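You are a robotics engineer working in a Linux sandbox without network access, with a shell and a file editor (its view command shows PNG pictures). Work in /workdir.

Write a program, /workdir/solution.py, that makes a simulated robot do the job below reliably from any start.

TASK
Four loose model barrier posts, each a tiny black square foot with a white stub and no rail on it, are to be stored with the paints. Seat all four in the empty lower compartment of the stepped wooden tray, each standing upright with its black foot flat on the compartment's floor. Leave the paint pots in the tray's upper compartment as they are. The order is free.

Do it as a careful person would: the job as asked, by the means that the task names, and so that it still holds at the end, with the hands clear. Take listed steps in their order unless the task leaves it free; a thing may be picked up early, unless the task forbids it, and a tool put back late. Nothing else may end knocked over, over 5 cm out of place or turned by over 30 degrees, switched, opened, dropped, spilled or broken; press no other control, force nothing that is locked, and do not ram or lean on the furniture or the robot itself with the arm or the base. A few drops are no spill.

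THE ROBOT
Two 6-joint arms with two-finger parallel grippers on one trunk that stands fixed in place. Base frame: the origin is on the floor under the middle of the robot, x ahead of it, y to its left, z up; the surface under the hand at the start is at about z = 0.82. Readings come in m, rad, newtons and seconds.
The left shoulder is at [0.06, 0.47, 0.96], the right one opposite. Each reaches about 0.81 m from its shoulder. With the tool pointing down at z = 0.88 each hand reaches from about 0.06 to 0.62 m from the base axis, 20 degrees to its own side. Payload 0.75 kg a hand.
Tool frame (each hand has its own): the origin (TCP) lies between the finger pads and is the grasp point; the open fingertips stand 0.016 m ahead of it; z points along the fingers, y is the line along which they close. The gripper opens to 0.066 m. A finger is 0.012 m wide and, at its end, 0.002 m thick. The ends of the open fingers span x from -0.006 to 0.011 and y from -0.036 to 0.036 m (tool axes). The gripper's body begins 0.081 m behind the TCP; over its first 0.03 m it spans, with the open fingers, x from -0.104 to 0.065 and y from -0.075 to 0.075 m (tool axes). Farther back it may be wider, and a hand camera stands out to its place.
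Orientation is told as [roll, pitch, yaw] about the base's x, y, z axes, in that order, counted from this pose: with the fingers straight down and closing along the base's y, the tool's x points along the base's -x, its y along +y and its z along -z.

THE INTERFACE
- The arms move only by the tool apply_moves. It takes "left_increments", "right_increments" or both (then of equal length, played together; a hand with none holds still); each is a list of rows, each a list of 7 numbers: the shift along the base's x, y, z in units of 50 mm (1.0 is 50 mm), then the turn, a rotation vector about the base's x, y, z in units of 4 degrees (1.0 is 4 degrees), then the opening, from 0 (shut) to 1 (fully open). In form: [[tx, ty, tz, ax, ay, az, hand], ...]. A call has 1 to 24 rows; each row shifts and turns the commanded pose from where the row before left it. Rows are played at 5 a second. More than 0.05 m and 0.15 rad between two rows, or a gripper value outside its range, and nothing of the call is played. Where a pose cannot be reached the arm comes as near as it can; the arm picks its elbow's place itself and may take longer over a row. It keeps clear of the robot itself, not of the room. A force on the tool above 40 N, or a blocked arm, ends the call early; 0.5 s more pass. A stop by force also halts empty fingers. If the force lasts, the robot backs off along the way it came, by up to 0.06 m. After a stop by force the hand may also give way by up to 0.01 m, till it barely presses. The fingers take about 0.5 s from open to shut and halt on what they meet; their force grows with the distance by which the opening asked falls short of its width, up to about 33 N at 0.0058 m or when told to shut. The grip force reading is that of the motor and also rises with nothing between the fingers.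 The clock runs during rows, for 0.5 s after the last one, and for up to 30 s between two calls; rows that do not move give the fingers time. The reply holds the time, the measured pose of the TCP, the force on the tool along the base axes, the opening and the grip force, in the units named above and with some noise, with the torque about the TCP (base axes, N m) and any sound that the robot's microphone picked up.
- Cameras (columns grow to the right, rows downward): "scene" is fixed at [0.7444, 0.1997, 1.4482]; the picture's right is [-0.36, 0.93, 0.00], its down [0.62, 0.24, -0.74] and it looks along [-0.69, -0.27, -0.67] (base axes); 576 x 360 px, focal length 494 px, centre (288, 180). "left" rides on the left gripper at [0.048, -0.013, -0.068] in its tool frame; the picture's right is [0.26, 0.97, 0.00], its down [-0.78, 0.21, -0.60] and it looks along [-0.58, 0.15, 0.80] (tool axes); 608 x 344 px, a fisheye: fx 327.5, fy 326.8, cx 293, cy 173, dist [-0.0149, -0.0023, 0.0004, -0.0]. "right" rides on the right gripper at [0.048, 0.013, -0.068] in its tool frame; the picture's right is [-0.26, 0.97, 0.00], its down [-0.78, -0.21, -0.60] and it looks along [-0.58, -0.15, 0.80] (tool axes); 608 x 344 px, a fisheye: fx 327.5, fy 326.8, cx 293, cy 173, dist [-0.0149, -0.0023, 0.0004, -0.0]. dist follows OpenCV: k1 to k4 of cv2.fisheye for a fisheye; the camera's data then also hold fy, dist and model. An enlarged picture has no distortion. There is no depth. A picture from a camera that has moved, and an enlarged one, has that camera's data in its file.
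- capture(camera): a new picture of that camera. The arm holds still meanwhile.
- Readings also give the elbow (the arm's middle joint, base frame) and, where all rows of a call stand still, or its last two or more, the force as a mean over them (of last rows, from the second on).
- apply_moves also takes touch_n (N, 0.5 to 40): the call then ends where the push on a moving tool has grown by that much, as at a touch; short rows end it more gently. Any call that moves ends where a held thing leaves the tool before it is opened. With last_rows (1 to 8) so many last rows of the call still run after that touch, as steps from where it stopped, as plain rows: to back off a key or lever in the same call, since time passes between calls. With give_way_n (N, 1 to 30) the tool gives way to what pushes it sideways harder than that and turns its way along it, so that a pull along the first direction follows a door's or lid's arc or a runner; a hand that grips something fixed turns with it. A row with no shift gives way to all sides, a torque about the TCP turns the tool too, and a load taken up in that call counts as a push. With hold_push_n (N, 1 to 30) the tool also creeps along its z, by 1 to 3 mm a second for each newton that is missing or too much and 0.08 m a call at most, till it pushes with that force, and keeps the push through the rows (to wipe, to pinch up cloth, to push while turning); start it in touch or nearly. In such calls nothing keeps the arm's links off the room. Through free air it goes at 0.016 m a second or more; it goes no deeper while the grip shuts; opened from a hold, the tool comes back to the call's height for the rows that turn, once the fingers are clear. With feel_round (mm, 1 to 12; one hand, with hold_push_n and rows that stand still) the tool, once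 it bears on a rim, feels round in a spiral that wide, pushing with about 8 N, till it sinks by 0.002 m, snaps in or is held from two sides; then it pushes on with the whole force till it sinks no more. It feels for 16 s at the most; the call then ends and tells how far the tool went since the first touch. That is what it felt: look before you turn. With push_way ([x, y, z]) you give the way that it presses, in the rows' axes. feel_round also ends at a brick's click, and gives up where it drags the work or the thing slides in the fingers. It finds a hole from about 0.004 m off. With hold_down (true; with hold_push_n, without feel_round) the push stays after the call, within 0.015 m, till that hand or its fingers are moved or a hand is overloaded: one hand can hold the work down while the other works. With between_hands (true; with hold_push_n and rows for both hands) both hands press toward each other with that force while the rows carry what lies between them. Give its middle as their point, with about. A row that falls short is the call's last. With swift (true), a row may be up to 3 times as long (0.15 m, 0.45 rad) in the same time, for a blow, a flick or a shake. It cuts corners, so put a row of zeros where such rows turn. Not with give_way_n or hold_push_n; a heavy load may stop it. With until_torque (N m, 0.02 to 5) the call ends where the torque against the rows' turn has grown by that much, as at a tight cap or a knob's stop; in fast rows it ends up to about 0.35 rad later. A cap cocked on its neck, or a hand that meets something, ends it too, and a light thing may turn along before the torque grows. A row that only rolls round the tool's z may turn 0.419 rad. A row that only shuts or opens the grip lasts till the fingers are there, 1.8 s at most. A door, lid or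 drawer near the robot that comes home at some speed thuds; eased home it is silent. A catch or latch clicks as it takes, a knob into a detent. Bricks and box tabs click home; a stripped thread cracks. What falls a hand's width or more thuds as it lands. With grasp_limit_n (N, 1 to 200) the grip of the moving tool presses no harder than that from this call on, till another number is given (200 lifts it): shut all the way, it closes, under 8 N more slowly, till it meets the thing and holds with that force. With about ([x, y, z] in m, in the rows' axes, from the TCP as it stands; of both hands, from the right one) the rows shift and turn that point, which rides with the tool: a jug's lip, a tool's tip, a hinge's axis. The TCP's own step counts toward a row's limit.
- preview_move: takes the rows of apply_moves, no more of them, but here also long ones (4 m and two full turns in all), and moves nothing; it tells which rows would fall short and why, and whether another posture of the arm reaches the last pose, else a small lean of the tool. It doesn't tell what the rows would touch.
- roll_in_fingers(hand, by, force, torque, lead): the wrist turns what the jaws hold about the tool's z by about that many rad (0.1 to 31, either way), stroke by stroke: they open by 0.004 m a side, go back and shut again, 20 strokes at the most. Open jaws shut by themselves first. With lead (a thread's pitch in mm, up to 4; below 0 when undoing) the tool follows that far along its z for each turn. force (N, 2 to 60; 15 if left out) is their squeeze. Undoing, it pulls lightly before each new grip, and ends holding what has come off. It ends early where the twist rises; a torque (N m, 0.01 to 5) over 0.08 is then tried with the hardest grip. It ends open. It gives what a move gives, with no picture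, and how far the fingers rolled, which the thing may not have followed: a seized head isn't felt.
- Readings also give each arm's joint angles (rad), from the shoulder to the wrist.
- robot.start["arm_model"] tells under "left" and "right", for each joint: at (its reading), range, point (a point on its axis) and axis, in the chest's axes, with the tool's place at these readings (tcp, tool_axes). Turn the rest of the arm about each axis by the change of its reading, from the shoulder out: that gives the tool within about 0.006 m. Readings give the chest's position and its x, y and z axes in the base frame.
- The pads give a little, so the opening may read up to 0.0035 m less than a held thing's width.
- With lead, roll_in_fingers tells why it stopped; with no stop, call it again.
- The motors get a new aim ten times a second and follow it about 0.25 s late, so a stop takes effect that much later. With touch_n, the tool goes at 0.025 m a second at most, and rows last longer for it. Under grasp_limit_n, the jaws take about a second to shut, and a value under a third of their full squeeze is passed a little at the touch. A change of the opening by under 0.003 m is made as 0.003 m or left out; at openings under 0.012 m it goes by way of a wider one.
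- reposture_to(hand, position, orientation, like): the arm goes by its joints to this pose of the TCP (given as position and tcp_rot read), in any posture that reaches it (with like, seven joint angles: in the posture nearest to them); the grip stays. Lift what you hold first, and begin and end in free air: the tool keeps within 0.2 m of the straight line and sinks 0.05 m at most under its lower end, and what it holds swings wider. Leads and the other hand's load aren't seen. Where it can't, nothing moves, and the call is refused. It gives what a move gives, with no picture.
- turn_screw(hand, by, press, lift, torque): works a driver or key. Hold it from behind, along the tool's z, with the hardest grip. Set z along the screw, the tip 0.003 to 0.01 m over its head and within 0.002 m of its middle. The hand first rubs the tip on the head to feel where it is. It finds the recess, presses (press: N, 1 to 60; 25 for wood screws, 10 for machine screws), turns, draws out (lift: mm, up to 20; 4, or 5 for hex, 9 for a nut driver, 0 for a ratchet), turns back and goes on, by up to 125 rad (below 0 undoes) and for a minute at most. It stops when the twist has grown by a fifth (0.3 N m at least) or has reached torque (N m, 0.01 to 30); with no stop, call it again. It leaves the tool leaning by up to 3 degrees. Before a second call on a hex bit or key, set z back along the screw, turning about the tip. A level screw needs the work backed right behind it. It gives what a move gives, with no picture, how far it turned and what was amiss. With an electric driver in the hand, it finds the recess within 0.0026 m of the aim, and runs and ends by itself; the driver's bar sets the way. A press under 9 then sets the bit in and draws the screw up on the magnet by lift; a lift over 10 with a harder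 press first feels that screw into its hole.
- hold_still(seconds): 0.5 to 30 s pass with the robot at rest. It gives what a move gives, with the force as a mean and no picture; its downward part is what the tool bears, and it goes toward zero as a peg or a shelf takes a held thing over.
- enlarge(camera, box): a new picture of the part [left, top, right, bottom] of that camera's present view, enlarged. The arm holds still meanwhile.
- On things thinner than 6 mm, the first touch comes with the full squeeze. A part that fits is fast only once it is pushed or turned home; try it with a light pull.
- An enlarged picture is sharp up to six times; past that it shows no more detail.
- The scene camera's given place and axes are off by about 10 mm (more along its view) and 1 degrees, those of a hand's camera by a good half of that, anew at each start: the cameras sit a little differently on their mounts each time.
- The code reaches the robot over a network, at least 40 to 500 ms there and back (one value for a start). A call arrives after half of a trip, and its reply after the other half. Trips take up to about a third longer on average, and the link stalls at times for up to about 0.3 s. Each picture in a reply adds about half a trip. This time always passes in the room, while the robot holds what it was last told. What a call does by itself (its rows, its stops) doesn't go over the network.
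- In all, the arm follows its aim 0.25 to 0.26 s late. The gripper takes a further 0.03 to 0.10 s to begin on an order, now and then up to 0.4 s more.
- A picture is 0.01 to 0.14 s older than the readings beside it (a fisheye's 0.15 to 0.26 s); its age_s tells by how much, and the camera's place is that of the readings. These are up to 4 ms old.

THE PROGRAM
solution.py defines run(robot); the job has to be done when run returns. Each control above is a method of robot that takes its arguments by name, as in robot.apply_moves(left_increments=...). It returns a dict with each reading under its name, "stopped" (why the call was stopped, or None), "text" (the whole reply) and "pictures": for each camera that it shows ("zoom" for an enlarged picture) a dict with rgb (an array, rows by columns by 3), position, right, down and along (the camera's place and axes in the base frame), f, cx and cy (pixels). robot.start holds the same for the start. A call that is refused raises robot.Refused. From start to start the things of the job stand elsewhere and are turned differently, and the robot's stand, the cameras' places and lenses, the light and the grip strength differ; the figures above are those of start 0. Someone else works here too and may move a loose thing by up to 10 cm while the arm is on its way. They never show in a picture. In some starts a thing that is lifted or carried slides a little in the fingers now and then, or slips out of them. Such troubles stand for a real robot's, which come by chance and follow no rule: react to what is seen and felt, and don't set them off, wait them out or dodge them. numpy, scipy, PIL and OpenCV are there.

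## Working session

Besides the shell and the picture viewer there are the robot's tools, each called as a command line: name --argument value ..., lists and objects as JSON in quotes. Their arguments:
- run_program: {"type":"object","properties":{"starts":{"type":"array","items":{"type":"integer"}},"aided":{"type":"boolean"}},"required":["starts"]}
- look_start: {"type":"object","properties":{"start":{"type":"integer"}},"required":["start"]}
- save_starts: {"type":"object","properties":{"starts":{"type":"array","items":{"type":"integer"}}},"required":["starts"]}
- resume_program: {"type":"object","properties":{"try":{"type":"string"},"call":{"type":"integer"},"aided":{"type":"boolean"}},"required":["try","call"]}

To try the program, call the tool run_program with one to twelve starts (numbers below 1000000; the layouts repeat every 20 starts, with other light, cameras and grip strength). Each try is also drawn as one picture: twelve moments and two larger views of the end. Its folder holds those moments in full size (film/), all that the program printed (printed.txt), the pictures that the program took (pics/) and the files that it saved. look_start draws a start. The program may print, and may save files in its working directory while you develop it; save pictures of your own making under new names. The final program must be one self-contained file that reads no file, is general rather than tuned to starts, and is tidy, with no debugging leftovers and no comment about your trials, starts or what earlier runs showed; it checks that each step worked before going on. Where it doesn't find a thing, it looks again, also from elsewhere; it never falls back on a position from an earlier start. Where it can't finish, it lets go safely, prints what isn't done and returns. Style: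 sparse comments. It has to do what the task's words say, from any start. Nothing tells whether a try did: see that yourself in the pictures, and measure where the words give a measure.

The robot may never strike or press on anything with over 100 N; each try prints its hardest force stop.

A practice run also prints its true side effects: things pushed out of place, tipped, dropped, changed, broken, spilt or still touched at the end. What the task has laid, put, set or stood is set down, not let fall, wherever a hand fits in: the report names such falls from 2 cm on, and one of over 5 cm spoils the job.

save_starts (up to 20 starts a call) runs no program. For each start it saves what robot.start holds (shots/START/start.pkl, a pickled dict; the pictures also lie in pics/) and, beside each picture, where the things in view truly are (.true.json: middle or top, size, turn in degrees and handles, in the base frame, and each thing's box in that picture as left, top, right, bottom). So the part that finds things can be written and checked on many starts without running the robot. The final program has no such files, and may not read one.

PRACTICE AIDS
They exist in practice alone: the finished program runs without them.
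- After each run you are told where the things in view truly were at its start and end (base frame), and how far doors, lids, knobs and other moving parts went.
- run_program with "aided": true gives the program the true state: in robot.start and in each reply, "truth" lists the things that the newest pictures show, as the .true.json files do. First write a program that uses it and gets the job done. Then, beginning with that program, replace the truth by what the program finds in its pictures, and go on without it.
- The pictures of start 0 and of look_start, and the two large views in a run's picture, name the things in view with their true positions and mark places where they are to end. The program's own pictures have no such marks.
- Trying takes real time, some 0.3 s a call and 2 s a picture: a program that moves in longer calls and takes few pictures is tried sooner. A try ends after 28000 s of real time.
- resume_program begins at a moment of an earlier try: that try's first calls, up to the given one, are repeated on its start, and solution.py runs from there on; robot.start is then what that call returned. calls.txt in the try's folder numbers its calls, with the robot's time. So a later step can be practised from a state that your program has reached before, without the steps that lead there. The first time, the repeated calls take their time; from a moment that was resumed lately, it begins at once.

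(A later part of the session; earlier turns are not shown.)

```bash
cd /workdir && cat src/a_geom.py src/b_find.py
```

```text
"""Stands four model barrier posts in the lower compartment of the paint tray.

The hand cameras fit solid models of the fingers, a post and the tray to their pictures, so
every fine move is measured between the fingertips and the thing itself.
"""
import itertools

import cv2
import numpy as np
from scipy.ndimage import maximum_filter
from scipy.spatial import ConvexHull
from scipy.spatial.transform import Rotation

MM = 0.001
DEG = np.pi / 180
TABLE_Z = 0.82
UP = np.array([0.0, 0.0, 1.0])
TOOL_DOWN = np.diag([-1.0, 1.0, -1.0])


# ---------------------------------------------------------------- poses

def unit(v):
    return v / np.maximum(np.linalg.norm(v, axis=-1, keepdims=True), 1e-12)


def turn(vector):
    return Rotation.from_rotvec(vector).as_matrix()


def turn_vector(matrix):
    return Rotation.from_matrix(matrix).as_rotvec()


def pose(position=(0, 0, 0), axes=np.eye(3)):
    frame = np.eye(4)
    frame[:3, :3], frame[:3, 3] = axes, position
    return frame


def inverse(frame):
    return pose(-frame[:3, :3].T @ frame[:3, 3], frame[:3, :3].T)


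def carry(frame, points):
    return np.asarray(points) @ frame[:3, :3].T + frame[:3, 3]


def nudged(frame, step, pivot=None):
    """The frame turned by step[3:] about the pivot (its origin if none) and shifted by step[:3]."""
    pivot = frame[:3, 3] if pivot is None else pivot
    axes = turn(step[3:])
    return pose(axes @ (frame[:3, 3] - pivot) + pivot + step[:3], axes @ frame[:3, :3])


def step_between(start, goal):
    return np.r_[goal[:3, 3] - start[:3, 3], turn_vector(goal[:3, :3] @ start[:3, :3].T)]


def heading(frame):
    return np.arctan2(frame[1, 0], frame[0, 0])


def tilt(frame, up=UP):
    return np.arccos(np.clip(frame[:3, 2] @ up, -1, 1))


def spread(shift, rotation):
    return np.r_[np.broadcast_to(shift, 3), np.broadcast_to(rotation, 3)]


# ---------------------------------------------------------------- pictures

class View:
    """A picture with its camera; `blocked` marks the pixels that the fingers cover."""

    def __init__(self, picture):
        self.rgb = np.asarray(picture["rgb"], np.float32)
        self.eye = np.array(picture["position"], float)
        axes = np.array([picture["right"], picture["down"], picture["along"]], float)
        self.axes = Rotation.from_matrix(axes).as_matrix()
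        self.focal = np.array([picture["f"], picture.get("fy", picture["f"])], float)
        self.centre = np.array([picture["cx"], picture["cy"]], float) - 0.5
        self.dist = np.array(picture["dist"], float) if picture.get("model") == "fisheye" else None
        self.size = np.array(self.rgb.shape[1::-1])
        self.blocked = np.zeros(self.rgb.shape[:2], bool)

    def place(self, camera):
        self.eye, self.axes = camera[:3, 3], camera[:3, :3].T

    def _stretch(self, angle):
        return 1 + sum(k * angle ** (2 * i + 2) for i, k in enumerate(self.dist))

    def project(self, points):
        local = (np.asarray(points) - self.eye) @ self.axes.T
        if self.dist is None:
            scale = 1 / np.maximum(local[..., 2], 1e-4)
        else:
            radius = np.maximum(np.hypot(local[..., 0], local[..., 1]), 1e-9)
            angle = np.arctan2(radius, local[..., 2])
            scale = angle * self._stretch(angle) / radius
        return local[..., :2] * scale[..., None] * self.focal + self.centre

    def rays(self, pixels):
        flat = (np.asarray(pixels, float) - self.centre) / self.focal
        ahead = np.ones(flat.shape[:-1] + (1,))
        if self.dist is not None:
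            angle = radius = np.maximum(np.linalg.norm(flat, axis=-1, keepdims=True), 1e-9)
            for _ in range(4):
                angle = radius / self._stretch(angle)
            flat, ahead = flat / radius * np.sin(angle), np.cos(angle)
        return unit(np.concatenate([flat, ahead], -1)) @ self.axes

    def on_level(self, pixels, z):
        rays = self.rays(pixels)
        return self.eye + rays * ((z - self.eye[2]) / np.minimum(rays[..., 2:], -1e-3))

    def shows(self, pixels, margin=1):
        inside = np.all((pixels >= margin) & (pixels <= self.size - 1 - margin), -1)
        index = np.clip(np.round(pixels), 0, self.size - 1).astype(int)
        return inside & ~self.blocked[index[..., 1], index[..., 0]]

    def pixels_per_metre(self, point):
        return self.focal[0] / np.linalg.norm(point - self.eye)

    def blurred(self, sigma):
        return cv2.GaussianBlur(self.rgb, (0, 0), sigma) if sigma > 0.3 else self.rgb

    def block(self, solids, frame, margin):
        mask = self.blocked.astype(np.uint8)
        for corners in solids:
            pairs = np.array(list(itertools.combinations(carry(frame, corners), 2)))
            points = np.concatenate([pairs[:, 0] * k + pairs[:, 1] * (1 - k) for k in (0, 0.5, 1)])
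            pixels = np.clip(self.project(points), -20000, 20000).astype(np.int32)
            outline = cv2.convexHull(pixels)
            cv2.fillConvexPoly(mask, outline, 1)
            cv2.polylines(mask, [outline], True, 1, max(1, int(2 * margin * self.focal[0])))
        self.blocked = mask > 0


def sample(image, pixels):
    pixels = np.asarray(pixels, np.float32)
    return cv2.remap(image, pixels[..., 0], pixels[..., 1], cv2.INTER_LINEAR,
                     borderMode=cv2.BORDER_REPLICATE)


# ---------------------------------------------------------------- solid models

class Model:
    """Convex solids, each (corners, top colour, side colour); colours are relative to the table's."""

    def __init__(self, solids, spacing, any_edge=0.0):
        self.any_edge = any_edge  # the weight of edges in other colours, as in the hand's shadow
        self.corners = np.concatenate([solid[0] for solid in solids])
        self.solids, points, tangents = [], [], []
        for corners, top, side in solids:
            hull = ConvexHull(corners)
            planes = np.unique(np.round(hull.equations, 7), axis=0)
            self.solids.append((planes, np.where(planes[:, 2:3] > 0.8, top, side)))
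            for face, others in enumerate(hull.neighbors):
                for k, other in enumerate(others):
                    if other < face or hull.equations[face, :3] @ hull.equations[other, :3] > 0.9999:
                        continue
                    a, b = corners[np.delete(hull.simplices[face], k)]
                    count = max(1, int(round(np.linalg.norm(b - a) / spacing)))
                    points.append(a + np.outer((np.arange(count) + 0.5) / count, b - a))
                    tangents.append(np.tile(unit(b - a), (count, 1)))
        self.points, self.tangents = np.concatenate(points), np.concatenate(tangents)

    def cast(self, frame, eye, rays):
        """Depth and colour that each ray meets."""
        origin, rays = carry(inverse(frame), eye), rays @ frame[:3, :3]
        depth, colour = np.full(len(rays), np.inf), np.ones((len(rays), 3))
        for planes, colours in self.solids:
            slope = rays @ planes[:, :3].T
            reach = -(planes[:, :3] @ origin + planes[:, 3]) / np.where(slope == 0, 1e-12, slope)
            entries = np.where(slope < 0, reach, -np.inf)
            entry = entries.max(1)
            hit = (entry < np.where(slope >= 0, reach, np.inf).min(1)) & (entry > 0) & (entry < depth)
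            depth[hit], colour[hit] = entry[hit], colours[entries[hit].argmax(1)]
        return depth, colour

    def distance(self, frame, points, far=20 * MM):
        """A lower bound of the distance from the solids to the nearest of the points."""
        local = carry(inverse(frame), points)
        local = local[np.all((local > self.corners.min(0) - far) & (local < self.corners.max(0) + far), 1)]
        return min((local @ planes[:, :3].T + planes[:, 3]).max(1).min(initial=far) for planes, _ in self.solids)

    def edges(self, view, frame):
        """Visible edge points, their directions, and the change of colour across each."""
        pixels, normals = edge_pixels(view, frame, self.points, self.tangents)
        keep = np.flatnonzero(view.shows(pixels, 3))
        lines = carry(frame, self.points[keep]) - view.eye
        keep = keep[self.cast(frame, view.eye, unit(lines))[0] > np.linalg.norm(lines, axis=1) - 0.2 * MM]
        aside = normals[keep] * 0.15 * MM * view.pixels_per_metre(frame[:3, 3])
        before, after = (self.cast(frame, view.eye, view.rays(pixels[keep] + s * aside))[1] for s in (-1, 1))
        change = np.nan_to_num(after - before)
        marked = np.linalg.norm(change, axis=1) > 0.15
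        return self.points[keep[marked]], self.tangents[keep[marked]], change[marked]


def edge_pixels(view, frame, points, tangents):
    pixels = view.project(carry(frame, points))
    along = unit(view.project(carry(frame, points + 1e-5 * tangents)) - pixels)
    return pixels, np.stack([-along[:, 1], along[:, 0]], 1)


def pixel_rates(view, frame, points, pivot):
    """How the points' pixels move with each of the six parts of a nudge."""
    here = view.project(carry(frame, points))
    moved = [view.project(carry(nudged(frame, step, pivot), points)) for step in 1e-5 * np.eye(6)]
    return (np.stack(moved, -1) - here[..., None]) / 1e-5


def edge_offsets(image, pixels, normals, change, reach, any_edge):
    """Offset along each normal to the likeliest edge of the expected colours, and its relative strength."""
    taps = np.linspace(-reach, reach, 25)
    gap = max(0.8, reach / 6)
    along = normals[:, ::-1] * [1, -1]
    lines = pixels[:, None] + taps[:, None] * normals[:, None]
    ahead, behind = (sum(sample(image, lines + (s * gap * normals + k * 1.5 * along)[:, None])
                         for k in (-1, 0, 1)) / 3 for s in (1, -1))
    response = np.einsum("ntc,nc->nt", ahead - behind, change) / np.sum(change ** 2, 1)[:, None]
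    response = np.maximum(response, any_edge * np.linalg.norm(ahead - behind, axis=2))
    peaks = (response[:, 1:-1] >= response[:, :-2]) & (response[:, 1:-1] > response[:, 2:])
    merit = np.where(peaks, np.maximum(response[:, 1:-1], 0), 0) * np.exp(-(taps[1:-1] / reach) ** 2)
    best, rows = merit.argmax(1) + 1, np.arange(len(pixels))
    left, top, right = (response[rows, best + k] for k in (-1, 0, 1))
    fraction = np.clip(0.5 * (left - right) / np.minimum(left - 2 * top + right, -1e-9), -0.5, 0.5)
    return taps[best] + fraction * (taps[1] - taps[0]), np.where(merit.max(1) > 0, top, 0)


def table_colour(view):
    pixels = view.rgb[::4, ::4][~view.blocked[::4, ::4]].reshape(-1, 3)
    warm = pixels[(pixels[:, 0] > 1.2 * pixels[:, 2]) & (pixels[:, 0] > 70)]
    return np.median(warm, 0) if len(warm) > 20 else np.array([180.0, 150.0, 110.0], np.float32)


def refine(view, model, frame, prior, leeway, reaches, pivot):
    """Fits the frame to the picture's edges, held to the prior by the leeway of each of its six parts.

    Returns the frame, the share of the expected edges that were found, and their number.
    """
    light = table_colour(view)
    share, found = 0.0, 0
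    for reach in reaches:
        points, tangents, change = model.edges(view, frame)
        if len(points) < 12:
            return frame, 0.0, 0
        pixels, normals = edge_pixels(view, frame, points, tangents)
        image = view.blurred(max(0.7, reach / 8)) / light
        offsets, strength = edge_offsets(image, pixels, normals, change, reach, model.any_edge)
        rates = np.einsum("nk,nkj->nj", normals, pixel_rates(view, frame, points, pivot))
        trust = np.clip(strength / 0.25, 0, 1) ** 2
        drift = np.r_[carry(frame @ inverse(prior), pivot) - pivot, step_between(prior, frame)[3:]]
        step = np.zeros(6)
        for width in reach * np.array([1.0, 0.5, 0.3, 0.2, 0.2]):
            weighted = rates.T * trust / (1 + ((offsets - rates @ step) / width) ** 2) ** 2 / (3 * width) ** 2
            step = np.linalg.solve(weighted @ rates + np.diag(leeway ** -2.0), weighted @ offsets - drift / leeway ** 2)
        frame = nudged(frame, step, pivot)
        agrees = (strength > 0.1) & (np.abs(offsets - rates @ step) < 0.35 * reach)
        share, found = np.average(agrees, weights=np.linalg.norm(change, axis=1)), int(agrees.sum())
    return frame, share, found


def block_of(x, y, z):
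    return np.array(list(itertools.product(x, y, z)), float) * MM


def frustum(centre, radii, heights, sides):
    angles = (np.arange(sides) + 0.5) * 2 * np.pi / sides
    return MM * np.array([[centre[0] + r * np.cos(a), centre[1] + r * np.sin(a), z]
                          for r, z in zip(radii, heights) for a in angles])


def search(view, model, prior, leeway, pivot):
    """Likeliest frames round the prior, by annealed sampling on maps of directed contrast."""
    points, tangents, change = model.edges(view, prior)
    contrast = change[:, 1:].sum(1)
    keep = np.flatnonzero(np.abs(contrast) > 0.25)
    keep = keep[::max(1, len(keep) // 120)]
    if len(keep) < 12:
        return []
    normals = edge_pixels(view, prior, points[keep], tangents[keep])[1] * np.sign(contrast[keep])[:, None]
    bins = np.round(np.arctan2(normals[:, 1], normals[:, 0]) / (np.pi / 8)).astype(int) % 16
    levers = carry(prior, points[keep]) - pivot
    rates = pixel_rates(view, prior, points[keep], pivot) * leeway
    shaping = np.einsum("nki,nkj->ij", rates, rates) / len(rates)
    grey = np.log(view.blurred(1.0)[..., 1:].mean(2) + 25)
    gx, gy = (cv2.Sobel(grey, cv2.CV_32F, *order) / 8 for order in ((1, 0), (0, 1)))
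    size = np.hypot(gx, gy) + 1e-6
    maps = [np.minimum(size / 0.03, 1) * np.maximum((gx * np.cos(a) + gy * np.sin(a)) / size, 0) ** 12
            for a in np.arange(16) * np.pi / 8]
    random = np.random.default_rng(0)
    trials = random.normal(size=(12000, 6))
    for width in np.geomspace(max(3.0, np.sqrt(np.trace(shaping)) / 4), 1.5, 7):
        kernel = np.ones((2 * int(width) + 1,) * 2, np.uint8)
        soft = np.array([cv2.GaussianBlur(cv2.dilate(m.astype(np.float32), kernel), (0, 0), width / 2) for m in maps])
        soft -= soft[:, ~view.blocked].mean(1)[:, None, None]
        soft[:, view.blocked] = soft[:, [0, -1]] = soft[:, :, [0, -1]] = 0.1
        steps = trials * leeway
        pixels = view.project(levers @ turn(-steps[:, 3:]) + (pivot + steps[:, :3])[:, None])
        at = np.clip(pixels + 0.5, 0, view.size - 1).astype(np.int32)
        scores = soft[bins, at[..., 1], at[..., 0]].mean(1) - 0.004 * np.sum(trials ** 2, 1)
        best, leaders = trials[np.argsort(-scores)[:1500]], []
        while len(best) and len(leaders) < 40:
            leaders.append(best[0])
            best = best[np.einsum("ni,ij,nj->n", best - best[0], shaping, best - best[0]) > width ** 2]
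        jitter = np.linalg.cholesky(np.linalg.inv(shaping / (0.5 * width) ** 2 + 4 * np.eye(6)))
        trials = np.repeat(leaders, 100, 0)
        trials = np.r_[leaders, trials + random.normal(size=trials.shape) @ jitter.T]
    return [nudged(prior, leader * leeway, pivot) for leader in leaders[:4]]


def fit(view, model, prior, leeway, reaches, sure, pivot):
    """The best fit round the prior, as `refine` gives it; searches unless the first share is sure."""
    best = refine(view, model, prior, prior, leeway, reaches, pivot)
    if best[1] < sure:
        others = [refine(view, model, start, prior, leeway, reaches, pivot)
                  for start in search(view, model, prior, leeway, pivot)]
        best = max([best] + others, key=lambda other: other[1])
    return best


def finger_solids(gap):
    """Both fingers in the tool frame, each as a tapered end and a base."""
    sections = [(0, -1.6, 8.5, 0, 1.65), (53, -19, 19.1, 4, 25), (62, -25, 28, 4, 26), (76, -25, 28, 4, 26)]
    return [MM * np.array([(x, side * (gap / 2 / MM + y), 16 - rise)
                           for rise, *span in sections[k:k + n] for x in span[:2] for y in span[2:]])
            for k, n in ((0, 2), (1, 3)) for side in (-1, 1)]


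def finger_model(gap):
    dark = (0.2, 0.17, 0.1)
    model = Model([(corners, dark, dark) for corners in finger_solids(gap)[:2]], 0.8 * MM)
    near_tip = model.points[:, 2] > -6 * MM
    model.points, model.tangents = model.points[near_tip], model.tangents[near_tip]
    return model


def hand_model(gap):
    body = [block_of((41, 65), (-24, 24), (-135, -69)), block_of((-115, 65), (-27, 27), (-135, -91)),
            block_of((-38, 29), (-75, 75), (-135, -80))]
    return Model([(corners, UP, UP) for corners in finger_solids(gap) + body], 5 * MM)


def post_solids():
    """Origin under the foot; y runs along the web of the stub."""
    plate, white = ((0.08, 0.15, 0.3), (0.12, 0.12, 0.08)), ((0.95, 1.15, 1.55), (0.7, 0.78, 1.0))
    rivet, stub = (0.8, 0.9, 1.15), (3.35, 18.6)
    solids = [(frustum((0, 0), (13.79, 11.86), (0, 3.35), 4), *plate),
              (block_of((-0.8, 0.8), (-4.6, 4.6), stub), *white)]
    solids += [(block_of((-2.9, 2.9), (4.6 * s, 5.64 * s), stub), *white) for s in (-1, 1)]
    return solids + [(frustum(at, (1.5, 1.25, 0.1), (3.35, 4.1, 4.6), 8), rivet, rivet)
                     for at in itertools.product((-6.15, 6.15), repeat=2)]


def tray_solids():
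    """Origin under the middle; x leads from the lower compartment to the pots. The floor comes first."""
    wood, unknown = ((1.03, 1.0, 0.85), (0.75, 0.62, 0.38)), (np.nan,) * 3
    inner = (-135.2, 135.2)
    solids = [(block_of((-55, 0.5), inner, (0, 4.1)), (0.95, 0.92, 0.78), wood[1]),
              (block_of((-55, -51.2), inner, (4.1, 15.4)), *wood),
              (block_of((0.5, 4.2), inner, (4.1, 49)), *wood),
              (block_of((4.2, 51.2), inner, (0, 40)), wood[1], wood[1]),
              (block_of((51.2, 55), inner, (0, 64.7)), *wood)]
    for s in (-1, 1):
        solids += [(block_of((-55, 0.5), (135.2 * s, 139 * s), (0, 24.6)), *wood),
                   (block_of((0.5, 55), (135.2 * s, 139 * s), (0, 64.7)), *wood)]
    for centre in LIDS / MM:
        solids += [(frustum(centre, (17, 17), (40, 82), 12), unknown, unknown),
                   (frustum(centre, (16, 16), (82, centre[2]), 16), (0.2, 0.26, 0.4), (0.13, 0.13, 0.13))]
    return solids


LIDS = MM * np.array([(27.5, y, 93) for y in (-104, -52, 0, 52, 104)])
POST, TRAY = Model(post_solids(), 1 * MM, any_edge=1.0), Model(tray_solids(), 4 * MM)
STUB = block_of((-2.9, 2.9), (-5.64, 5.64), (3.35, 18.6))
POST_MIDDLE = np.array([0, 0, 7 * MM])
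FLOOR_Z = 4.1 * MM
HALF_TURN = pose(axes=turn(UP * np.pi))
TOPPLED = [turn(np.array(lean) * DEG) for lean in ((102.5, 0, 0), (0, 110.2, 0))]
STANDING = [turn(UP * yaw * DEG) for yaw in range(0, 180, 10)]
LYING = [turn(UP * yaw * DEG) @ axes for axes in TOPPLED for yaw in range(0, 360, 15)]
ANY_WAY = STANDING[::2] + LYING[::3]
AREA = ((0.12, 0.72), (-0.5, 0.5))


# ---------------------------------------------------------------- finding things

def level_map(view, z, cell):
    """The picture laid out on the level z: its colours, where it is seen, and the cells' places."""
    grid = np.stack(np.meshgrid(*(np.arange(*span, cell) for span in AREA), [z], indexing="ij"), -1)[:, :, 0]
    pixels = view.project(grid)
    return sample(view.rgb / table_colour(view), pixels), view.shows(pixels), grid


def peaks_of(score, window, least):
    cells = np.argwhere((score == maximum_filter(score, window)) & (score > least))
    return sorted(map(tuple, cells), key=lambda cell: -score[cell])


def fit_tray(view, prior, leeway):
    """The tray's frame near the prior with the share of its edges found; (None, 0) if it is not there."""
    frame, share, found = fit(view, TRAY, prior, leeway, (8, 5, 3, 2.5), 0.8, view.eye)
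    return (frame, share) if share > 0.5 and found > 70 else (None, 0)


def find_tray(view):
    """Looks for the row of dark lids, then fits the whole tray there."""
    cell = 2 * MM
    colours, seen, grid = level_map(view, TABLE_Z + LIDS[0, 2], cell)
    dark = np.where(seen, np.clip((0.55 - colours[..., 0]) / 0.25, 0, 1), 0.3).astype(np.float32)
    spots = cv2.GaussianBlur(dark, (0, 0), 8 * MM / cell) - cv2.GaussianBlur(dark, (0, 0), 20 * MM / cell)
    yaws = np.arange(-60, 61, 3) * DEG
    cells = np.stack(np.meshgrid(*map(np.arange, spots.shape), indexing="ij")[::-1], -1)
    scores = []
    for yaw in yaws:
        along = np.array([np.cos(yaw), -np.sin(yaw)]) * 26 * MM / cell
        scores.append(sum(sample(spots, cells + k * along) * (-0.8 if k % 2 else 1) for k in range(-5, 6)))
    fits = [(None, 0)]
    for k, row, column in peaks_of(np.array(scores), (9, 15, 15), 0.1)[:4]:
        axes = turn(UP * yaws[k])
        fits.append(fit_tray(view, pose(grid[row, column] - axes @ LIDS[2], axes), spread(12 * MM, 3 * DEG)))
    return max(fits, key=lambda found: found[1])


def post_spots(view):
    """Places on the table that look like a small dark and white thing on a plain ground, best first."""
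    cell = 1.5 * MM
    colours, seen, grid = level_map(view, TABLE_Z + POST_MIDDLE[2], cell)
    colours[~seen] = 1
    ground = cv2.medianBlur(np.clip(colours * 120, 0, 255).astype(np.uint8), 41) / np.float32(120)
    odd = np.clip(np.abs(colours - ground).sum(2) / 0.8, 0, 1)
    odd = np.maximum(odd, np.clip((colours[..., 2] - colours[..., 0]) / 0.25, 0, 1) * (ground[..., 0] > 0.6))
    blob = cv2.GaussianBlur(odd, (0, 0), 7 * MM / cell) - cv2.GaussianBlur(odd, (0, 0), 16 * MM / cell)
    near = np.ones((17, 17), np.uint8)
    dark = cv2.erode(colours[..., 0], near) < 0.45
    white = cv2.dilate(np.where(colours[..., 2] > 1.12 * colours[..., 0], colours[..., 2], 0), near) > 0.7
    return [grid[at] - POST_MIDDLE for at in peaks_of(np.where(seen, blob, 0), 15, 0.17) if dark[at] and white[at]]


def resting(axes, point):
    """The frame of a post with these axes that rests with its middle over the point."""
    return pose(point - np.r_[(axes @ POST_MIDDLE)[:2], (POST.corners @ axes[2]).min()], axes)


def settled(post, level):
    """The nearest frame in which the post rests on level ground, or None if it leans on something."""
    ups = [UP] + [axes[2] * flip for axes in TOPPLED for flip in ((1, 1, 1), (-1, -1, 1))] + [-UP]
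    up = max((post[:3, :3] @ up for up in ups), key=lambda up: up[2])
    if up[2] < np.cos(10 * DEG):
        return None
    return resting(turn(np.cross(up, UP)) @ post[:3, :3], np.r_[carry(post, POST_MIDDLE)[:2], level])


def facing(view, point, size, cell):
    """An undistorted cut of the view round the point, in colours relative to the table's."""
    along = unit(point - view.eye)
    right = unit(np.cross(view.axes[1], along))
    cut = View(dict(rgb=np.zeros((size, size, 3)), position=view.eye, right=right, down=np.cross(along, right),
                    along=along, f=np.linalg.norm(point - view.eye) / cell, cx=size / 2, cy=size / 2))
    cut.grid = cut.rays(np.stack(np.meshgrid(np.arange(size), np.arange(size)), -1))
    pixels = view.project(view.eye + cut.grid)
    cut.rgb = sample(view.blurred(0.4 * cell * view.pixels_per_metre(point)), pixels) / table_colour(view)
    cut.rgb[~view.shows(pixels)] = 1
    return cut


def match_post(view, point, radius, attitudes):
    """The post, resting near the point in one of the attitudes, that best matches the picture: (frame, likeness)."""
    cell, size = 0.6 * MM, 60
    middle = point + POST_MIDDLE
    wide, small = facing(view, middle, size + 2 * int(radius / cell) + 10, cell), facing(view, middle, size, cell)
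    blur = max(0.8, 0.6 / (cell * view.pixels_per_metre(point)))
    best = (None, -1.0)
    for axes in attitudes:
        frame = resting(axes, point)
        drawn = POST.cast(frame, view.eye, small.grid.reshape(-1, 3))[1].reshape(size, size, 3)
        drawn = cv2.GaussianBlur(drawn.astype(np.float32), (0, 0), blur)
        for side in (size - 6, size, size + 6):
            scores = cv2.matchTemplate(wide.rgb, cv2.resize(drawn, (side, side)), cv2.TM_CCOEFF_NORMED)
            _, likeness, _, corner = cv2.minMaxLoc(scores)
            if likeness > best[1]:
                ray = wide.rays(np.array(corner) + (side - 1) / 2)
                found = view.eye + ray * np.linalg.norm(middle - view.eye) * size / side
                best = (pose(found - middle) @ frame, likeness)
    return best


def fit_post(view, start, leeway, sure=0.0):
    """The post's frame from its edges in a close picture, with the share found; (None, 0) if it is not there."""
    reaches = np.maximum(np.array([3.0, 2.0, 1.4, 1.0, 0.7, 0.5, 0.4]) * MM * view.pixels_per_metre(start[:3, 3]), 2.5)
    frame, share, found = fit(view, POST, start, leeway, reaches, sure, carry(start, POST_MIDDLE))
    return (frame, share) if share > 0.55 and found > 60 else (None, 0)


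def find_post(view, point, radius):
    """The frame of a post that stands or lies near the point, or None."""
    best = (None, 0)
    for attitudes in (STANDING, LYING):
        start, likeness = match_post(view, point, radius, attitudes)
        if likeness > 0.5:
            best = max(best, fit_post(view, start, spread(10 * MM, 6 * DEG)), key=lambda found: found[1])
        if best[1] > 0.7:
            break
    return best[0]
```

```bash
cd /workdir && cat src/c_arm.py src/d_plan.py debug_tail.py build.py lib.py show.py
```

```text
# ---------------------------------------------------------------- arms

TIP = np.array([3.5, 0, 16]) * MM


class Trouble(Exception):
    """A step did not work out."""


def tool_pose(position, yaw=0.0, lean=0.0):
    """Fingers down, turned by yaw, their tips swung ahead by lean."""
    return pose(position, turn(UP * yaw) @ turn([0, -lean, 0]) @ TOOL_DOWN)


def raised(frame, height):
    return pose(UP * height) @ frame


class Arm:
    """One arm with its camera. Its poses are true ones: the readings plus the error last seen."""

    JOINTS = [0, 1, 3, 4, 5, 6]
    PLAY = np.array([3.0, 19.0, 8.0, 3.0, 4.0, 3.0]) * 1e-3  # how far each joint trails its command
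    WRIST = np.array([0, 0, -0.2])
    REACH = 0.59  # from shoulder to wrist
    OPEN = 0.066

    def __init__(self, robot, name):
        self.robot, self.name = robot, name
        self.side = 1 if name == "left" else -1
        model = robot.start["arm_model"][name]
        chest = pose(robot.start["chest position"], np.array(robot.start["chest axes"]).T)
        self.home, self.limits = (np.array(model[key])[self.JOINTS] for key in ("at", "range"))
        self.points = carry(chest, np.array(model["point"])[self.JOINTS])
        self.axes = unit(np.array(model["axis"])[self.JOINTS]) @ chest[:3, :3].T
        self.rest = chest @ pose(model["tcp"], Rotation.from_matrix(np.array(model["tool_axes"]).T).as_matrix())
        self.lead, self.error = np.zeros(6), np.zeros(6)
        self.opening = 1.0
        self.read(robot.start)
        self.lens = View(robot.start["pictures"][name])
        self.told_mount = self.mount = inverse(self.reading) @ pose(self.lens.eye, self.lens.axes.T)
        self.calibrated = False

    def read(self, reply):
        axes = Rotation.from_euler("xyz", reply[self.name + "_tcp_rot"]).as_matrix() @ TOOL_DOWN
        self.reading = pose(reply[self.name + "_position"], axes)
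        self.gap = reply[self.name + "_finger_gap"]
        self.force = reply[self.name + "_wrist_force"]  # DEBUG

    def holds(self):
        return self.opening == 0 and self.gap > 1.5 * MM

    @property
    def tool(self):
        return nudged(self.reading, self.error)

    def to_wrist(self, tool):
        return carry(nudged(tool, -self.error), self.WRIST) - self.points[1]

    def within_reach(self, tool):
        offset = self.to_wrist(tool)
        excess = max(0, np.hypot(*offset[:2]) - np.sqrt(self.REACH ** 2 - offset[2] ** 2))
        return pose(-excess * unit(offset * [1, 1, 0])) @ tool

    def forward(self, joints):
        """The tool's reading at these joint angles, and the Jacobian."""
        frame, axes, points = np.eye(4), [], []
        for axis, point, rotation in zip(self.axes, self.points, turn(self.axes * (joints - self.home)[:, None])):
            axes.append(frame[:3, :3] @ axis)
            points.append(carry(frame, point))
            frame = frame @ pose(point - rotation @ point, rotation)
        frame = frame @ self.rest
        return frame, np.c_[np.cross(axes, frame[:3, 3] - np.array(points)), axes].T

    def solve(self, reading, joints):
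        for _ in range(40):
            frame, jacobian = self.forward(joints)
            error = step_between(frame, reading)
            if np.abs(error).max() < 1e-5:
                return joints
            change = np.linalg.solve(jacobian.T @ jacobian + 1e-5 * np.eye(6), jacobian.T @ error)
            joints = joints + change * min(1, 0.4 / np.abs(change).max())
        raise Trouble(f"the {self.name} arm cannot reach")

    def posture(self, tool):
        reading, joints = nudged(tool, -self.error), self.home.copy()
        now, wanted = self.points[4] - self.points[1], self.to_wrist(tool)
        joints[0] += self.axes[0, 2] * (np.arctan2(wanted[1], wanted[0]) - np.arctan2(now[1], now[0]))
        frame, jacobian = self.forward(joints)
        joints[5] += jacobian[3:, 5] @ frame[:3, 2] * heading(inverse(frame) @ reading)
        return (self.solve(reading, joints) + np.pi) % (2 * np.pi) - np.pi

    def reaches(self, tool):
        try:
            joints = self.posture(tool)
        except Trouble:
            return False
        return bool(np.all((joints > self.limits[:, 0] + 0.15) & (joints < self.limits[:, 1] - 0.15)))

    def course(self, start, goal, stride):
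        """Joint angles along the straight line; the hand turns as it would in a move by the joints."""
        first, last = self.posture(start), self.posture(goal)
        shift = goal[:3, 3] - start[:3, 3]
        count = int(np.ceil(max(np.linalg.norm(shift) / stride, np.abs(last - first).max() / (5 * stride), 1)))
        for share in np.arange(1, count + 1) / count:
            blend = first + share * (last - first)
            yield self.solve(pose(start[:3, 3] - self.error[:3] + share * shift, self.forward(blend)[0][:3, :3]), blend)

    def play(self, rows, **options):
        """Plays rows of (shift, turn); the opening asked for goes with each."""
        for first in range(0, len(rows), 24):
            batch = [[*map(float, np.r_[row[:3] / 0.05, row[3:] / (4 * DEG)]), self.opening]
                     for row in rows[first:first + 24]]
            reply = self.robot.apply_moves(**{self.name + "_increments": batch}, **options)
            self.read(reply)
            heard(self, reply)  # DEBUG
            if reply["stopped"]:
                self.lead = np.zeros(6)
                raise Trouble(f"the {self.name} arm was stopped: {reply['stopped']}")

    def move(self, *goals, stride=0.025):
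        """Straight lines through the goals, with each joint's friction taken up as it reverses."""
        joints, lead = self.posture(self.tool), self.lead
        command, rows = self.forward(joints + lead)[0], []
        for start, goal in zip((self.tool,) + goals, goals):
            for following in self.course(start, goal, stride):
                lead = np.clip(lead + 20 * (following - joints), -self.PLAY, self.PLAY)
                joints, aim = following, self.forward(following + lead)[0]
                row, command = step_between(command, aim), aim
                parts = int(np.ceil(max(np.linalg.norm(row[:3]) / 0.045, np.linalg.norm(row[3:]) / 0.14, 1)))
                rows += [row / parts] * parts
        self.lead = lead
        self.play(rows + [np.zeros(6)])

    def set_gap(self, gap, **options):
        if abs(gap / self.OPEN - self.opening) > 0.01:
            self.opening = gap / self.OPEN
            self.play([np.zeros(6)] * 3, **options)

    def look(self, point=None, radius=0.03, masked=True):
        """The whole picture, or an enlargement round a point."""
        if point is None:
            picture = self.robot.capture(camera=self.name)["pictures"][self.name]
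        else:
            self.lens.place(self.tool @ self.mount)
            half = np.clip(radius * self.lens.pixels_per_metre(point), 40, 165)
            middle = np.clip(self.lens.project(point), half, self.lens.size - half)
            box = [int(v) for v in np.r_[middle - half, middle + half]]
            picture = self.robot.enlarge(camera=self.name, box=box)["pictures"]["zoom"]
        view = View(picture)
        self.reading = pose(view.eye, view.axes.T) @ inverse(self.told_mount)
        view.place(self.tool @ self.mount)
        if masked:
            view.block(finger_solids(self.gap), self.tool, 0.008 if self.calibrated else 0.06)
        keep("full" if point is None else "zoom", self, view, point)  # DEBUG
        return view

    def correct(self, view, seen, true):
        """Learns the readings' error from a thing whose true frame is known."""
        self.error = step_between(self.reading, true @ inverse(seen) @ self.tool)
        view.place(self.tool @ self.mount)

    def calibrate(self):
        """Finds where the camera really sits from the open fingertips in its picture."""
        seen, share, _ = fit(self.look(masked=False), finger_model(self.gap), self.tool, spread(10 * MM, 0.5 * DEG),
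                             (8, 5, 3, 2.5, 2.5), 0.9, carry(self.tool, TIP))
        note("calib", self.name, round(share, 2), six(step_between(np.eye(4), inverse(seen) @ self.tool)))  # DEBUG
        if share > 0.8:
            self.mount, self.calibrated = inverse(seen) @ self.tool @ self.mount, True


# ---------------------------------------------------------------- planning

JAWS = 26 * MM
CARRY = 32 * MM
BACKED_OFF = pose((8 * MM, 0, -38 * MM))  # in the tool's frame; the camera keeps the post in view
HAND = hand_model(JAWS)
WALLS, STUB_AND_FOOT = Model(tray_solids()[1:], 5 * MM), Model(post_solids()[:4], 3 * MM)
PLATFORM = Model([(block_of((-100, 165), (-600, 600), (800, 830)), UP, UP)], 50 * MM)


def clearance(tool, obstacles, held=None):
    """How near the hand, and the post that it holds, come to the obstacles; and its body to the table."""
    parts = [(HAND, tool)] + ([] if held is None else [(STUB_AND_FOOT, tool @ held)])
    gaps = [carry(tool, HAND.corners[HAND.corners[:, 2] < 0])[:, 2].min() - TABLE_Z]
    for (part, here), (thing, there) in itertools.product(parts, obstacles):
        gaps += [thing.distance(there, carry(here, part.points)), part.distance(here, carry(there, thing.points))]
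    return min(gaps)


def pose_cost(arm, tool, obstacles, held=None):
    """Grows as the arm stretches and as the hand comes near things; infinite where it cannot go."""
    if max(np.linalg.norm(arm.to_wrist(near)) for near in (raised(tool, CARRY), tool @ BACKED_OFF)) > arm.REACH:
        return np.inf
    gap = min(clearance(tool, obstacles, held), clearance(tool @ BACKED_OFF, obstacles) - 4 * MM)
    if gap < 2 * MM or not arm.reaches(tool):
        return np.inf
    stretch = max(0, np.linalg.norm(arm.to_wrist(tool)) - 0.54) / 0.03
    return stretch ** 2 + (max(0, 13 * MM - gap) / (4 * MM)) ** 2


def cheapest(options, further_cost):
    """The (cost, option) with the least total; the further cost is worked out only where it could matter."""
    best = (np.inf, None)
    for cost, option in sorted(options, key=lambda entry: entry[0]):
        if cost >= best[0]:
            break
        best = min(best, (cost + further_cost(option), option), key=lambda entry: entry[0])
    return best


def grasps(post):
    """Tool poses that take the post by its stub, each with a cost."""
    for quarter, lean in itertools.product(range(4), np.arange(-84, 85, 6) * DEG):
        axes = post[:3, :3] @ tool_pose((0, 0, 0), quarter * np.pi / 2, lean)[:3, :3]
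        if abs(axes[2, 1]) > 0.4 or -axes[2, 2] < np.cos(45 * DEG):
            continue
        tip = carry(post, (0, 0, 13 * MM)) + 3 * MM * axes[:, 2]
        tip[2] = max(tip[2], carry(post, POST.corners)[:, 2].min() + 1.2 * MM + 5 * MM * abs(axes[2, 0]))
        habit = ((lean - 16 * DEG) / (16 * DEG)) ** 2 if tilt(post) < 20 * DEG else 0
        yield habit + 3 * (quarter % 2), pose(tip - axes @ TIP, axes)


def plan_release(arm, held, tray, obstacles):
    """Where to set the held post down, as (cost, its frame in the tray's).

    A post that cannot go into the compartment in this grip is stood on the table before the tray,
    if need be on an edge of its foot, from which it rocks upright.
    """
    square = turn(UP * (np.pi / 2 - np.arctan2(held[1, 1], held[1, 0])))
    options = []
    for yaw in np.arange(-40, 41, 20) * DEG:
        axes, turning = turn(UP * yaw), (yaw / (45 * DEG)) ** 2
        options += [(turning + (0.11 - arm.side * y) / 0.06, pose((-27 * MM, y, FLOOR_Z), axes @ square))
                    for y in np.linspace(-110, 110, 23) * MM]
        options += [(25 + turning + abs(y + tray[1, 3]) / 0.03 + (rock / (10 * DEG)) ** 2,
                     resting(axes @ turn([0, rock, 0]) @ square, np.array([-0.12, y, 0])))
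                    for y in np.linspace(-0.15, 0.15, 7) for rock in np.arange(-30, 31, 10) * DEG]
    return cheapest(options, lambda spot: pose_cost(arm, tray @ spot @ inverse(held), obstacles, held))


def plan_grasp(arms, post, tray, obstacles):
    """The best way to take the post, as (cost, (arm, the post's frame in the tool's))."""
    options = [(cost + pose_cost(arm, tool, obstacles), (arm, inverse(tool) @ post))
               for cost, tool in grasps(post) for arm in arms]
    return cheapest(options, lambda option: plan_release(*option, tray, obstacles)[0])


import pickle, time, traceback
LOG = []
STATE = {"t": 0, "truth": None, "calls": 0}
def six(s):
    return "[" + " ".join(f"{v:.1f}" for v in np.r_[s[:3] * 1e3, np.degrees(s[3:])]) + "]"
def fmt(x):
    if isinstance(x, np.ndarray) and x.shape == (4, 4):
        return f"<{x[0,3]*1e3:.0f} {x[1,3]*1e3:.0f} {x[2,3]*1e3:.0f} h{np.degrees(heading(x)):.0f} t{np.degrees(tilt(x)):.1f}>"
    if isinstance(x, np.ndarray):
        return str((x * 1e3).round().astype(int))
    return f"{x:.4g}" if isinstance(x, float) else str(x)
def note(*a):
    print(f"{STATE['t']:.0f}s v{len(LOG)-1}", *map(fmt, a))
def keep(tag, arm, view, point=None):
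    pic = dict(png=cv2.imencode(".png", view.rgb.astype(np.uint8))[1], position=view.eye, right=view.axes[0], down=view.axes[1], along=view.axes[2], f=view.focal[0], fy=view.focal[1], cx=view.centre[0] + .5, cy=view.centre[1] + .5, dist=view.dist, model="fisheye" if view.dist is not None else "")
    LOG.append(dict(tag=tag, pic=pic, name=arm and arm.name, tool=arm and arm.tool, gap=arm and arm.gap, error=arm and arm.error, cal=arm and arm.calibrated, point=point, marks=[], t=STATE["t"], view=view))
    if len(LOG) > 1: LOG[-2].pop("view", None)
def mark(model, frame):
    v = LOG[-1]["view"]
    LOG[-1]["marks"].append(v.project(carry(frame, model.edges(v, frame)[0])))
def heard(arm, reply):
    STATE["t"] = reply["t"]
    extra = [l for l in reply["text"].splitlines() if "sound" in l or "heard" in l]
    if extra or reply["stopped"]: note("  !!", reply["stopped"], *extra)
_run = run
def run(robot):
    t0 = time.process_time()
    try:
        _run(robot)
    except Exception:
        traceback.print_exc()
        print(traceback.format_exc())
    print("cpu", round(time.process_time() - t0))
    LOG[-1].pop("view", None)
    pickle.dump(LOG, open("log.pkl", "wb"))
import sys,os
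src=''.join(open('/workdir/src/'+f).read() for f in sorted(os.listdir('/workdir/src')) if f.endswith('.py'))
if 'final' in sys.argv:
    src=''.join(l for l in src.splitlines(True) if not l.rstrip().endswith('# DEBUG'))
else:
    src+=open('/workdir/debug_tail.py').read()
    for f in sys.argv[1:]: src+=open(f).read()
compile(src,'solution.py','exec')
open('/workdir/solution.py','w').write(src)
print(len(src.splitlines()),'lines')
import types,os
from vis import *
def load(*files):
    S=types.ModuleType('S'); exec(compile(''.join(open('/workdir/src/'+x).read() for x in files or sorted(os.listdir('/workdir/src')) if x.endswith('.py')),'all','exec'),S.__dict__); S.note=S.keep=S.mark=S.heard=S.six=lambda *a:None; return S
def truth(s,root='shots'):
    posts={};tray=None
    for c in ['scene','left','right']:
        for t in json.load(open(f'{root}/{s}/pics/000_{c}.true.json'))['things']:
            if t['name']=='barrier post': posts[tuple(t['centre'])]=t['yaw']
            if t['name']=='paint rack front row': tray=np.array(t['top'])+[0.0255,0,-0.004]
    return posts,tray

def runlog(r):
    d=r if os.path.isdir(r) else glob.glob(f'/workdir/runs/{r}')[0]
    L=pickle.load(open(d+'/log.pkl','rb'))
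    for e in L: e['pic']['rgb']=cv2.imdecode(e['pic']['png'],1)
    return L
def viewof(S,e):
    v=S.View(e['pic'])
    if e['name']: v.block(S.finger_solids(e['gap']),e['tool'],0.008 if e['cal'] else 0.06)
    return v
# show.py run first last [cols] [width]
from lib import *
L=runlog(sys.argv[1]); sel=[]
for part in sys.argv[2].split(','):
    a=part.split('-'); sel+=list(range(int(a[0]),min(len(L),int(a[-1])+1)))
cols=int(sys.argv[3]) if len(sys.argv)>3 else 5; W=int(sys.argv[4]) if len(sys.argv)>4 else 360
ims=[]
for k in sel:
    e=L[k]; im=e['pic']['rgb'][:,:,::-1].copy(); s=W/im.shape[1]
    im=cv2.resize(im,None,fx=s,fy=s,interpolation=cv2.INTER_AREA)
    for m in e['marks']:
        for u in (m+.5)*s-.5: cv2.circle(im,(int(u[0]*4),int(u[1]*4)),2,(0,255,0),-1,cv2.LINE_AA,2)
    cv2.putText(im,f"{k} {e['name']}",(4,16),0,0.5,(0,0,255),2); ims.append(im)
sheet(ims,cols,'pics/show.png')
```

```bash
cd /workdir && grep -n "spot\|survey\|anchor" runs/011_start2/printed.txt | head -60; python3 show.py runs/011_start2 55-70 4 450
```

```text
5:28s v4   anchor 0.94 change [-6.2 -9.2 5.5 0.9 4.7 -3.5] error [-6.2 -9.2 5.5 0.9 4.7 -3.5]
6:39s v5   anchor 0.93 change [0.6 0.8 -0.0 -0.0 0.0 -0.1] error [-0.6 1.4 1.6 2.5 1.9 -3.7]
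7:39s v6   spot [ 719 -176  820] 0.72 None
8:39s v7   spot [291  48 820] 0.92 <292 48 823 h40 t0.4>
9:39s v8   spot [299 -83 820] 0.92 <299 -84 822 h158 t0.3>
10:51s v9   anchor 0.84 change [-1.2 -0.9 0.9 -1.3 0.3 -0.5] error [-1.9 0.5 2.5 1.3 2.2 -4.2]
11:54s v10   anchor 0.88 change [-1.6 0.4 -2.8 0.6 0.1 0.4] error [-3.4 0.9 -0.3 1.8 2.4 -3.9]
12:68s v11   anchor 0.94 change [0.8 -1.4 -0.2 0.3 0.2 0.1] error [-5.4 -10.6 5.3 1.3 4.9 -3.4]
13:68s v12   spot [ 251 -242  820] 0.9 <250 -242 823 h60 t0.9>
14:75s v13   anchor 0.82 change [-0.4 0.7 2.0 0.4 -0.4 0.1] error [-5.8 -9.9 7.4 1.7 4.5 -3.4]
15:79s v14   anchor 0.8 change [-2.0 2.2 -3.6 0.6 -0.7 -0.5] error [-7.8 -7.7 3.8 2.3 3.8 -3.8]
16:92s v15   anchor 0.83 change [-2.5 -2.2 -0.9 -0.8 0.2 0.0] error [-6.0 -1.2 -1.1 1.1 2.6 -3.8]
17:98s v16   anchor failed
18:103s v17   anchor failed
19:111s v18   anchor 0.83 change [1.8 1.1 -0.9 0.9 -0.8 -0.0] error [-6.0 -6.7 2.9 3.2 3.0 -3.8]
20:117s v19   anchor failed
21:122s v20   anchor failed
22:122s v20 survey <292 48 820 h40 t0.0> <299 -84 820 h158 t0.0> <250 -242 820 h60 t0.0>
31:145s v24   anchor 0.93 change [4.8 4.9 -2.9 0.9 -0.2 1.3] error [-1.6 1.9 -1.9 4.2 1.8 -2.5]
33:150s v26   anchor 0.9 change [-0.0 0.2 0.1 0.0 -0.0 -0.0] error [-1.6 2.1 -1.7 4.2 1.8 -2.5]
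37:152s v28   anchor 0.89 change [0.3 0.1 0.0 -0.0 -0.1 0.0] error [-1.3 2.2 -1.7 4.1 1.7 -2.5]
49:176s v34   anchor 0.9 change [-0.3 -8.8 0.3 0.4 0.5 -2.5] error [-5.6 -14.6 -1.5 2.1 4.3 -6.4]
51:181s v36   anchor 0.92 change [0.3 -0.6 -0.8 -0.0 -0.1 -0.3] error [-5.3 -15.2 -2.3 2.1 4.2 -6.7]
56:184s v38   anchor 0.9 change [0.3 -0.6 -0.2 0.1 -0.2 0.0] error [-5.0 -15.8 -2.5 2.2 4.0 -6.7]
70:214s v45   anchor 0.92 change [-0.0 1.9 -3.4 -0.0 1.5 0.6] error [-5.8 -13.7 -1.7 1.9 4.2 -6.1]
72:218s v47   anchor 0.84 change [0.5 -0.8 -0.4 0.3 0.1 -0.0] error [-5.3 -14.5 -2.1 2.2 4.3 -6.1]
77:223s v49   anchor 0.81 change [0.1 -0.2 -0.1 -0.1 0.0 -0.1] error [-5.3 -14.6 -2.2 2.1 4.4 -6.2]
81:238s v52   anchor 0.93 change [-0.0 -1.6 3.7 -1.3 0.3 -1.2] error [-1.5 0.7 1.4 2.7 1.9 -3.7]
82:238s v53   spot [367  85 824] 0.83 <366 84 827 h-0 t0.1>
83:250s v54   anchor 0.93 change [-1.5 3.4 6.9 -0.5 0.5 2.4] error [-6.9 -11.2 4.6 1.6 4.7 -3.8]
84:250s v55   spot [369 -94 824] 0.86 <368 -93 826 h1 t0.3>
85:250s v56   spot [369 -53 824] 0.89 <368 -53 826 h1 t0.2>
86:262s v57   anchor 0.92 change [0.7 0.0 0.3 -0.1 0.1 -0.0] error [-0.7 0.8 1.7 2.6 2.0 -3.7]
87:262s v58   spot [ 719 -174  820] 0.74 None
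88:270s v59   anchor 0.86 change [-1.6 -0.3 0.4 -1.3 -0.0 -0.6] error [-2.3 0.5 2.1 1.3 2.0 -4.3]
89:272s v60   anchor 0.89 change [-1.5 0.2 -1.6 0.5 0.4 0.4] error [-3.9 0.7 0.5 1.8 2.4 -3.9]
90:272s v61   spot [420 -89 820] 0.68 None
91:286s v62   anchor 0.94 change [1.3 -0.7 0.1 -0.2 0.1 0.7] error [-5.6 -12.0 4.7 1.4 4.8 -3.2]
92:292s v63   anchor 0.81 change [-0.5 1.5 2.5 0.4 -0.3 -0.2] error [-6.1 -10.5 7.3 1.8 4.5 -3.3]
93:295s v64   anchor 0.78 change [-1.5 2.7 -3.3 0.4 -0.6 -0.5] error [-7.6 -7.8 4.0 2.2 3.9 -3.8]
94:308s v65   anchor 0.86 change [-2.2 -1.9 -1.4 -0.6 0.1 0.0] error [-6.1 -1.2 -1.0 1.2 2.5 -3.9]
95:315s v66   anchor failed
96:320s v67   anchor failed
97:327s v68   anchor 0.84 change [1.7 0.7 -1.9 1.1 -0.8 -0.0] error [-5.9 -7.1 2.0 3.3 3.1 -3.8]
98:334s v69   anchor failed
99:339s v70   anchor failed
100:339s v70 survey <366 84 824 h-0 t0.0> <368 -93 824 h1 t0.0> <368 -53 824 h1 t0.0>
```

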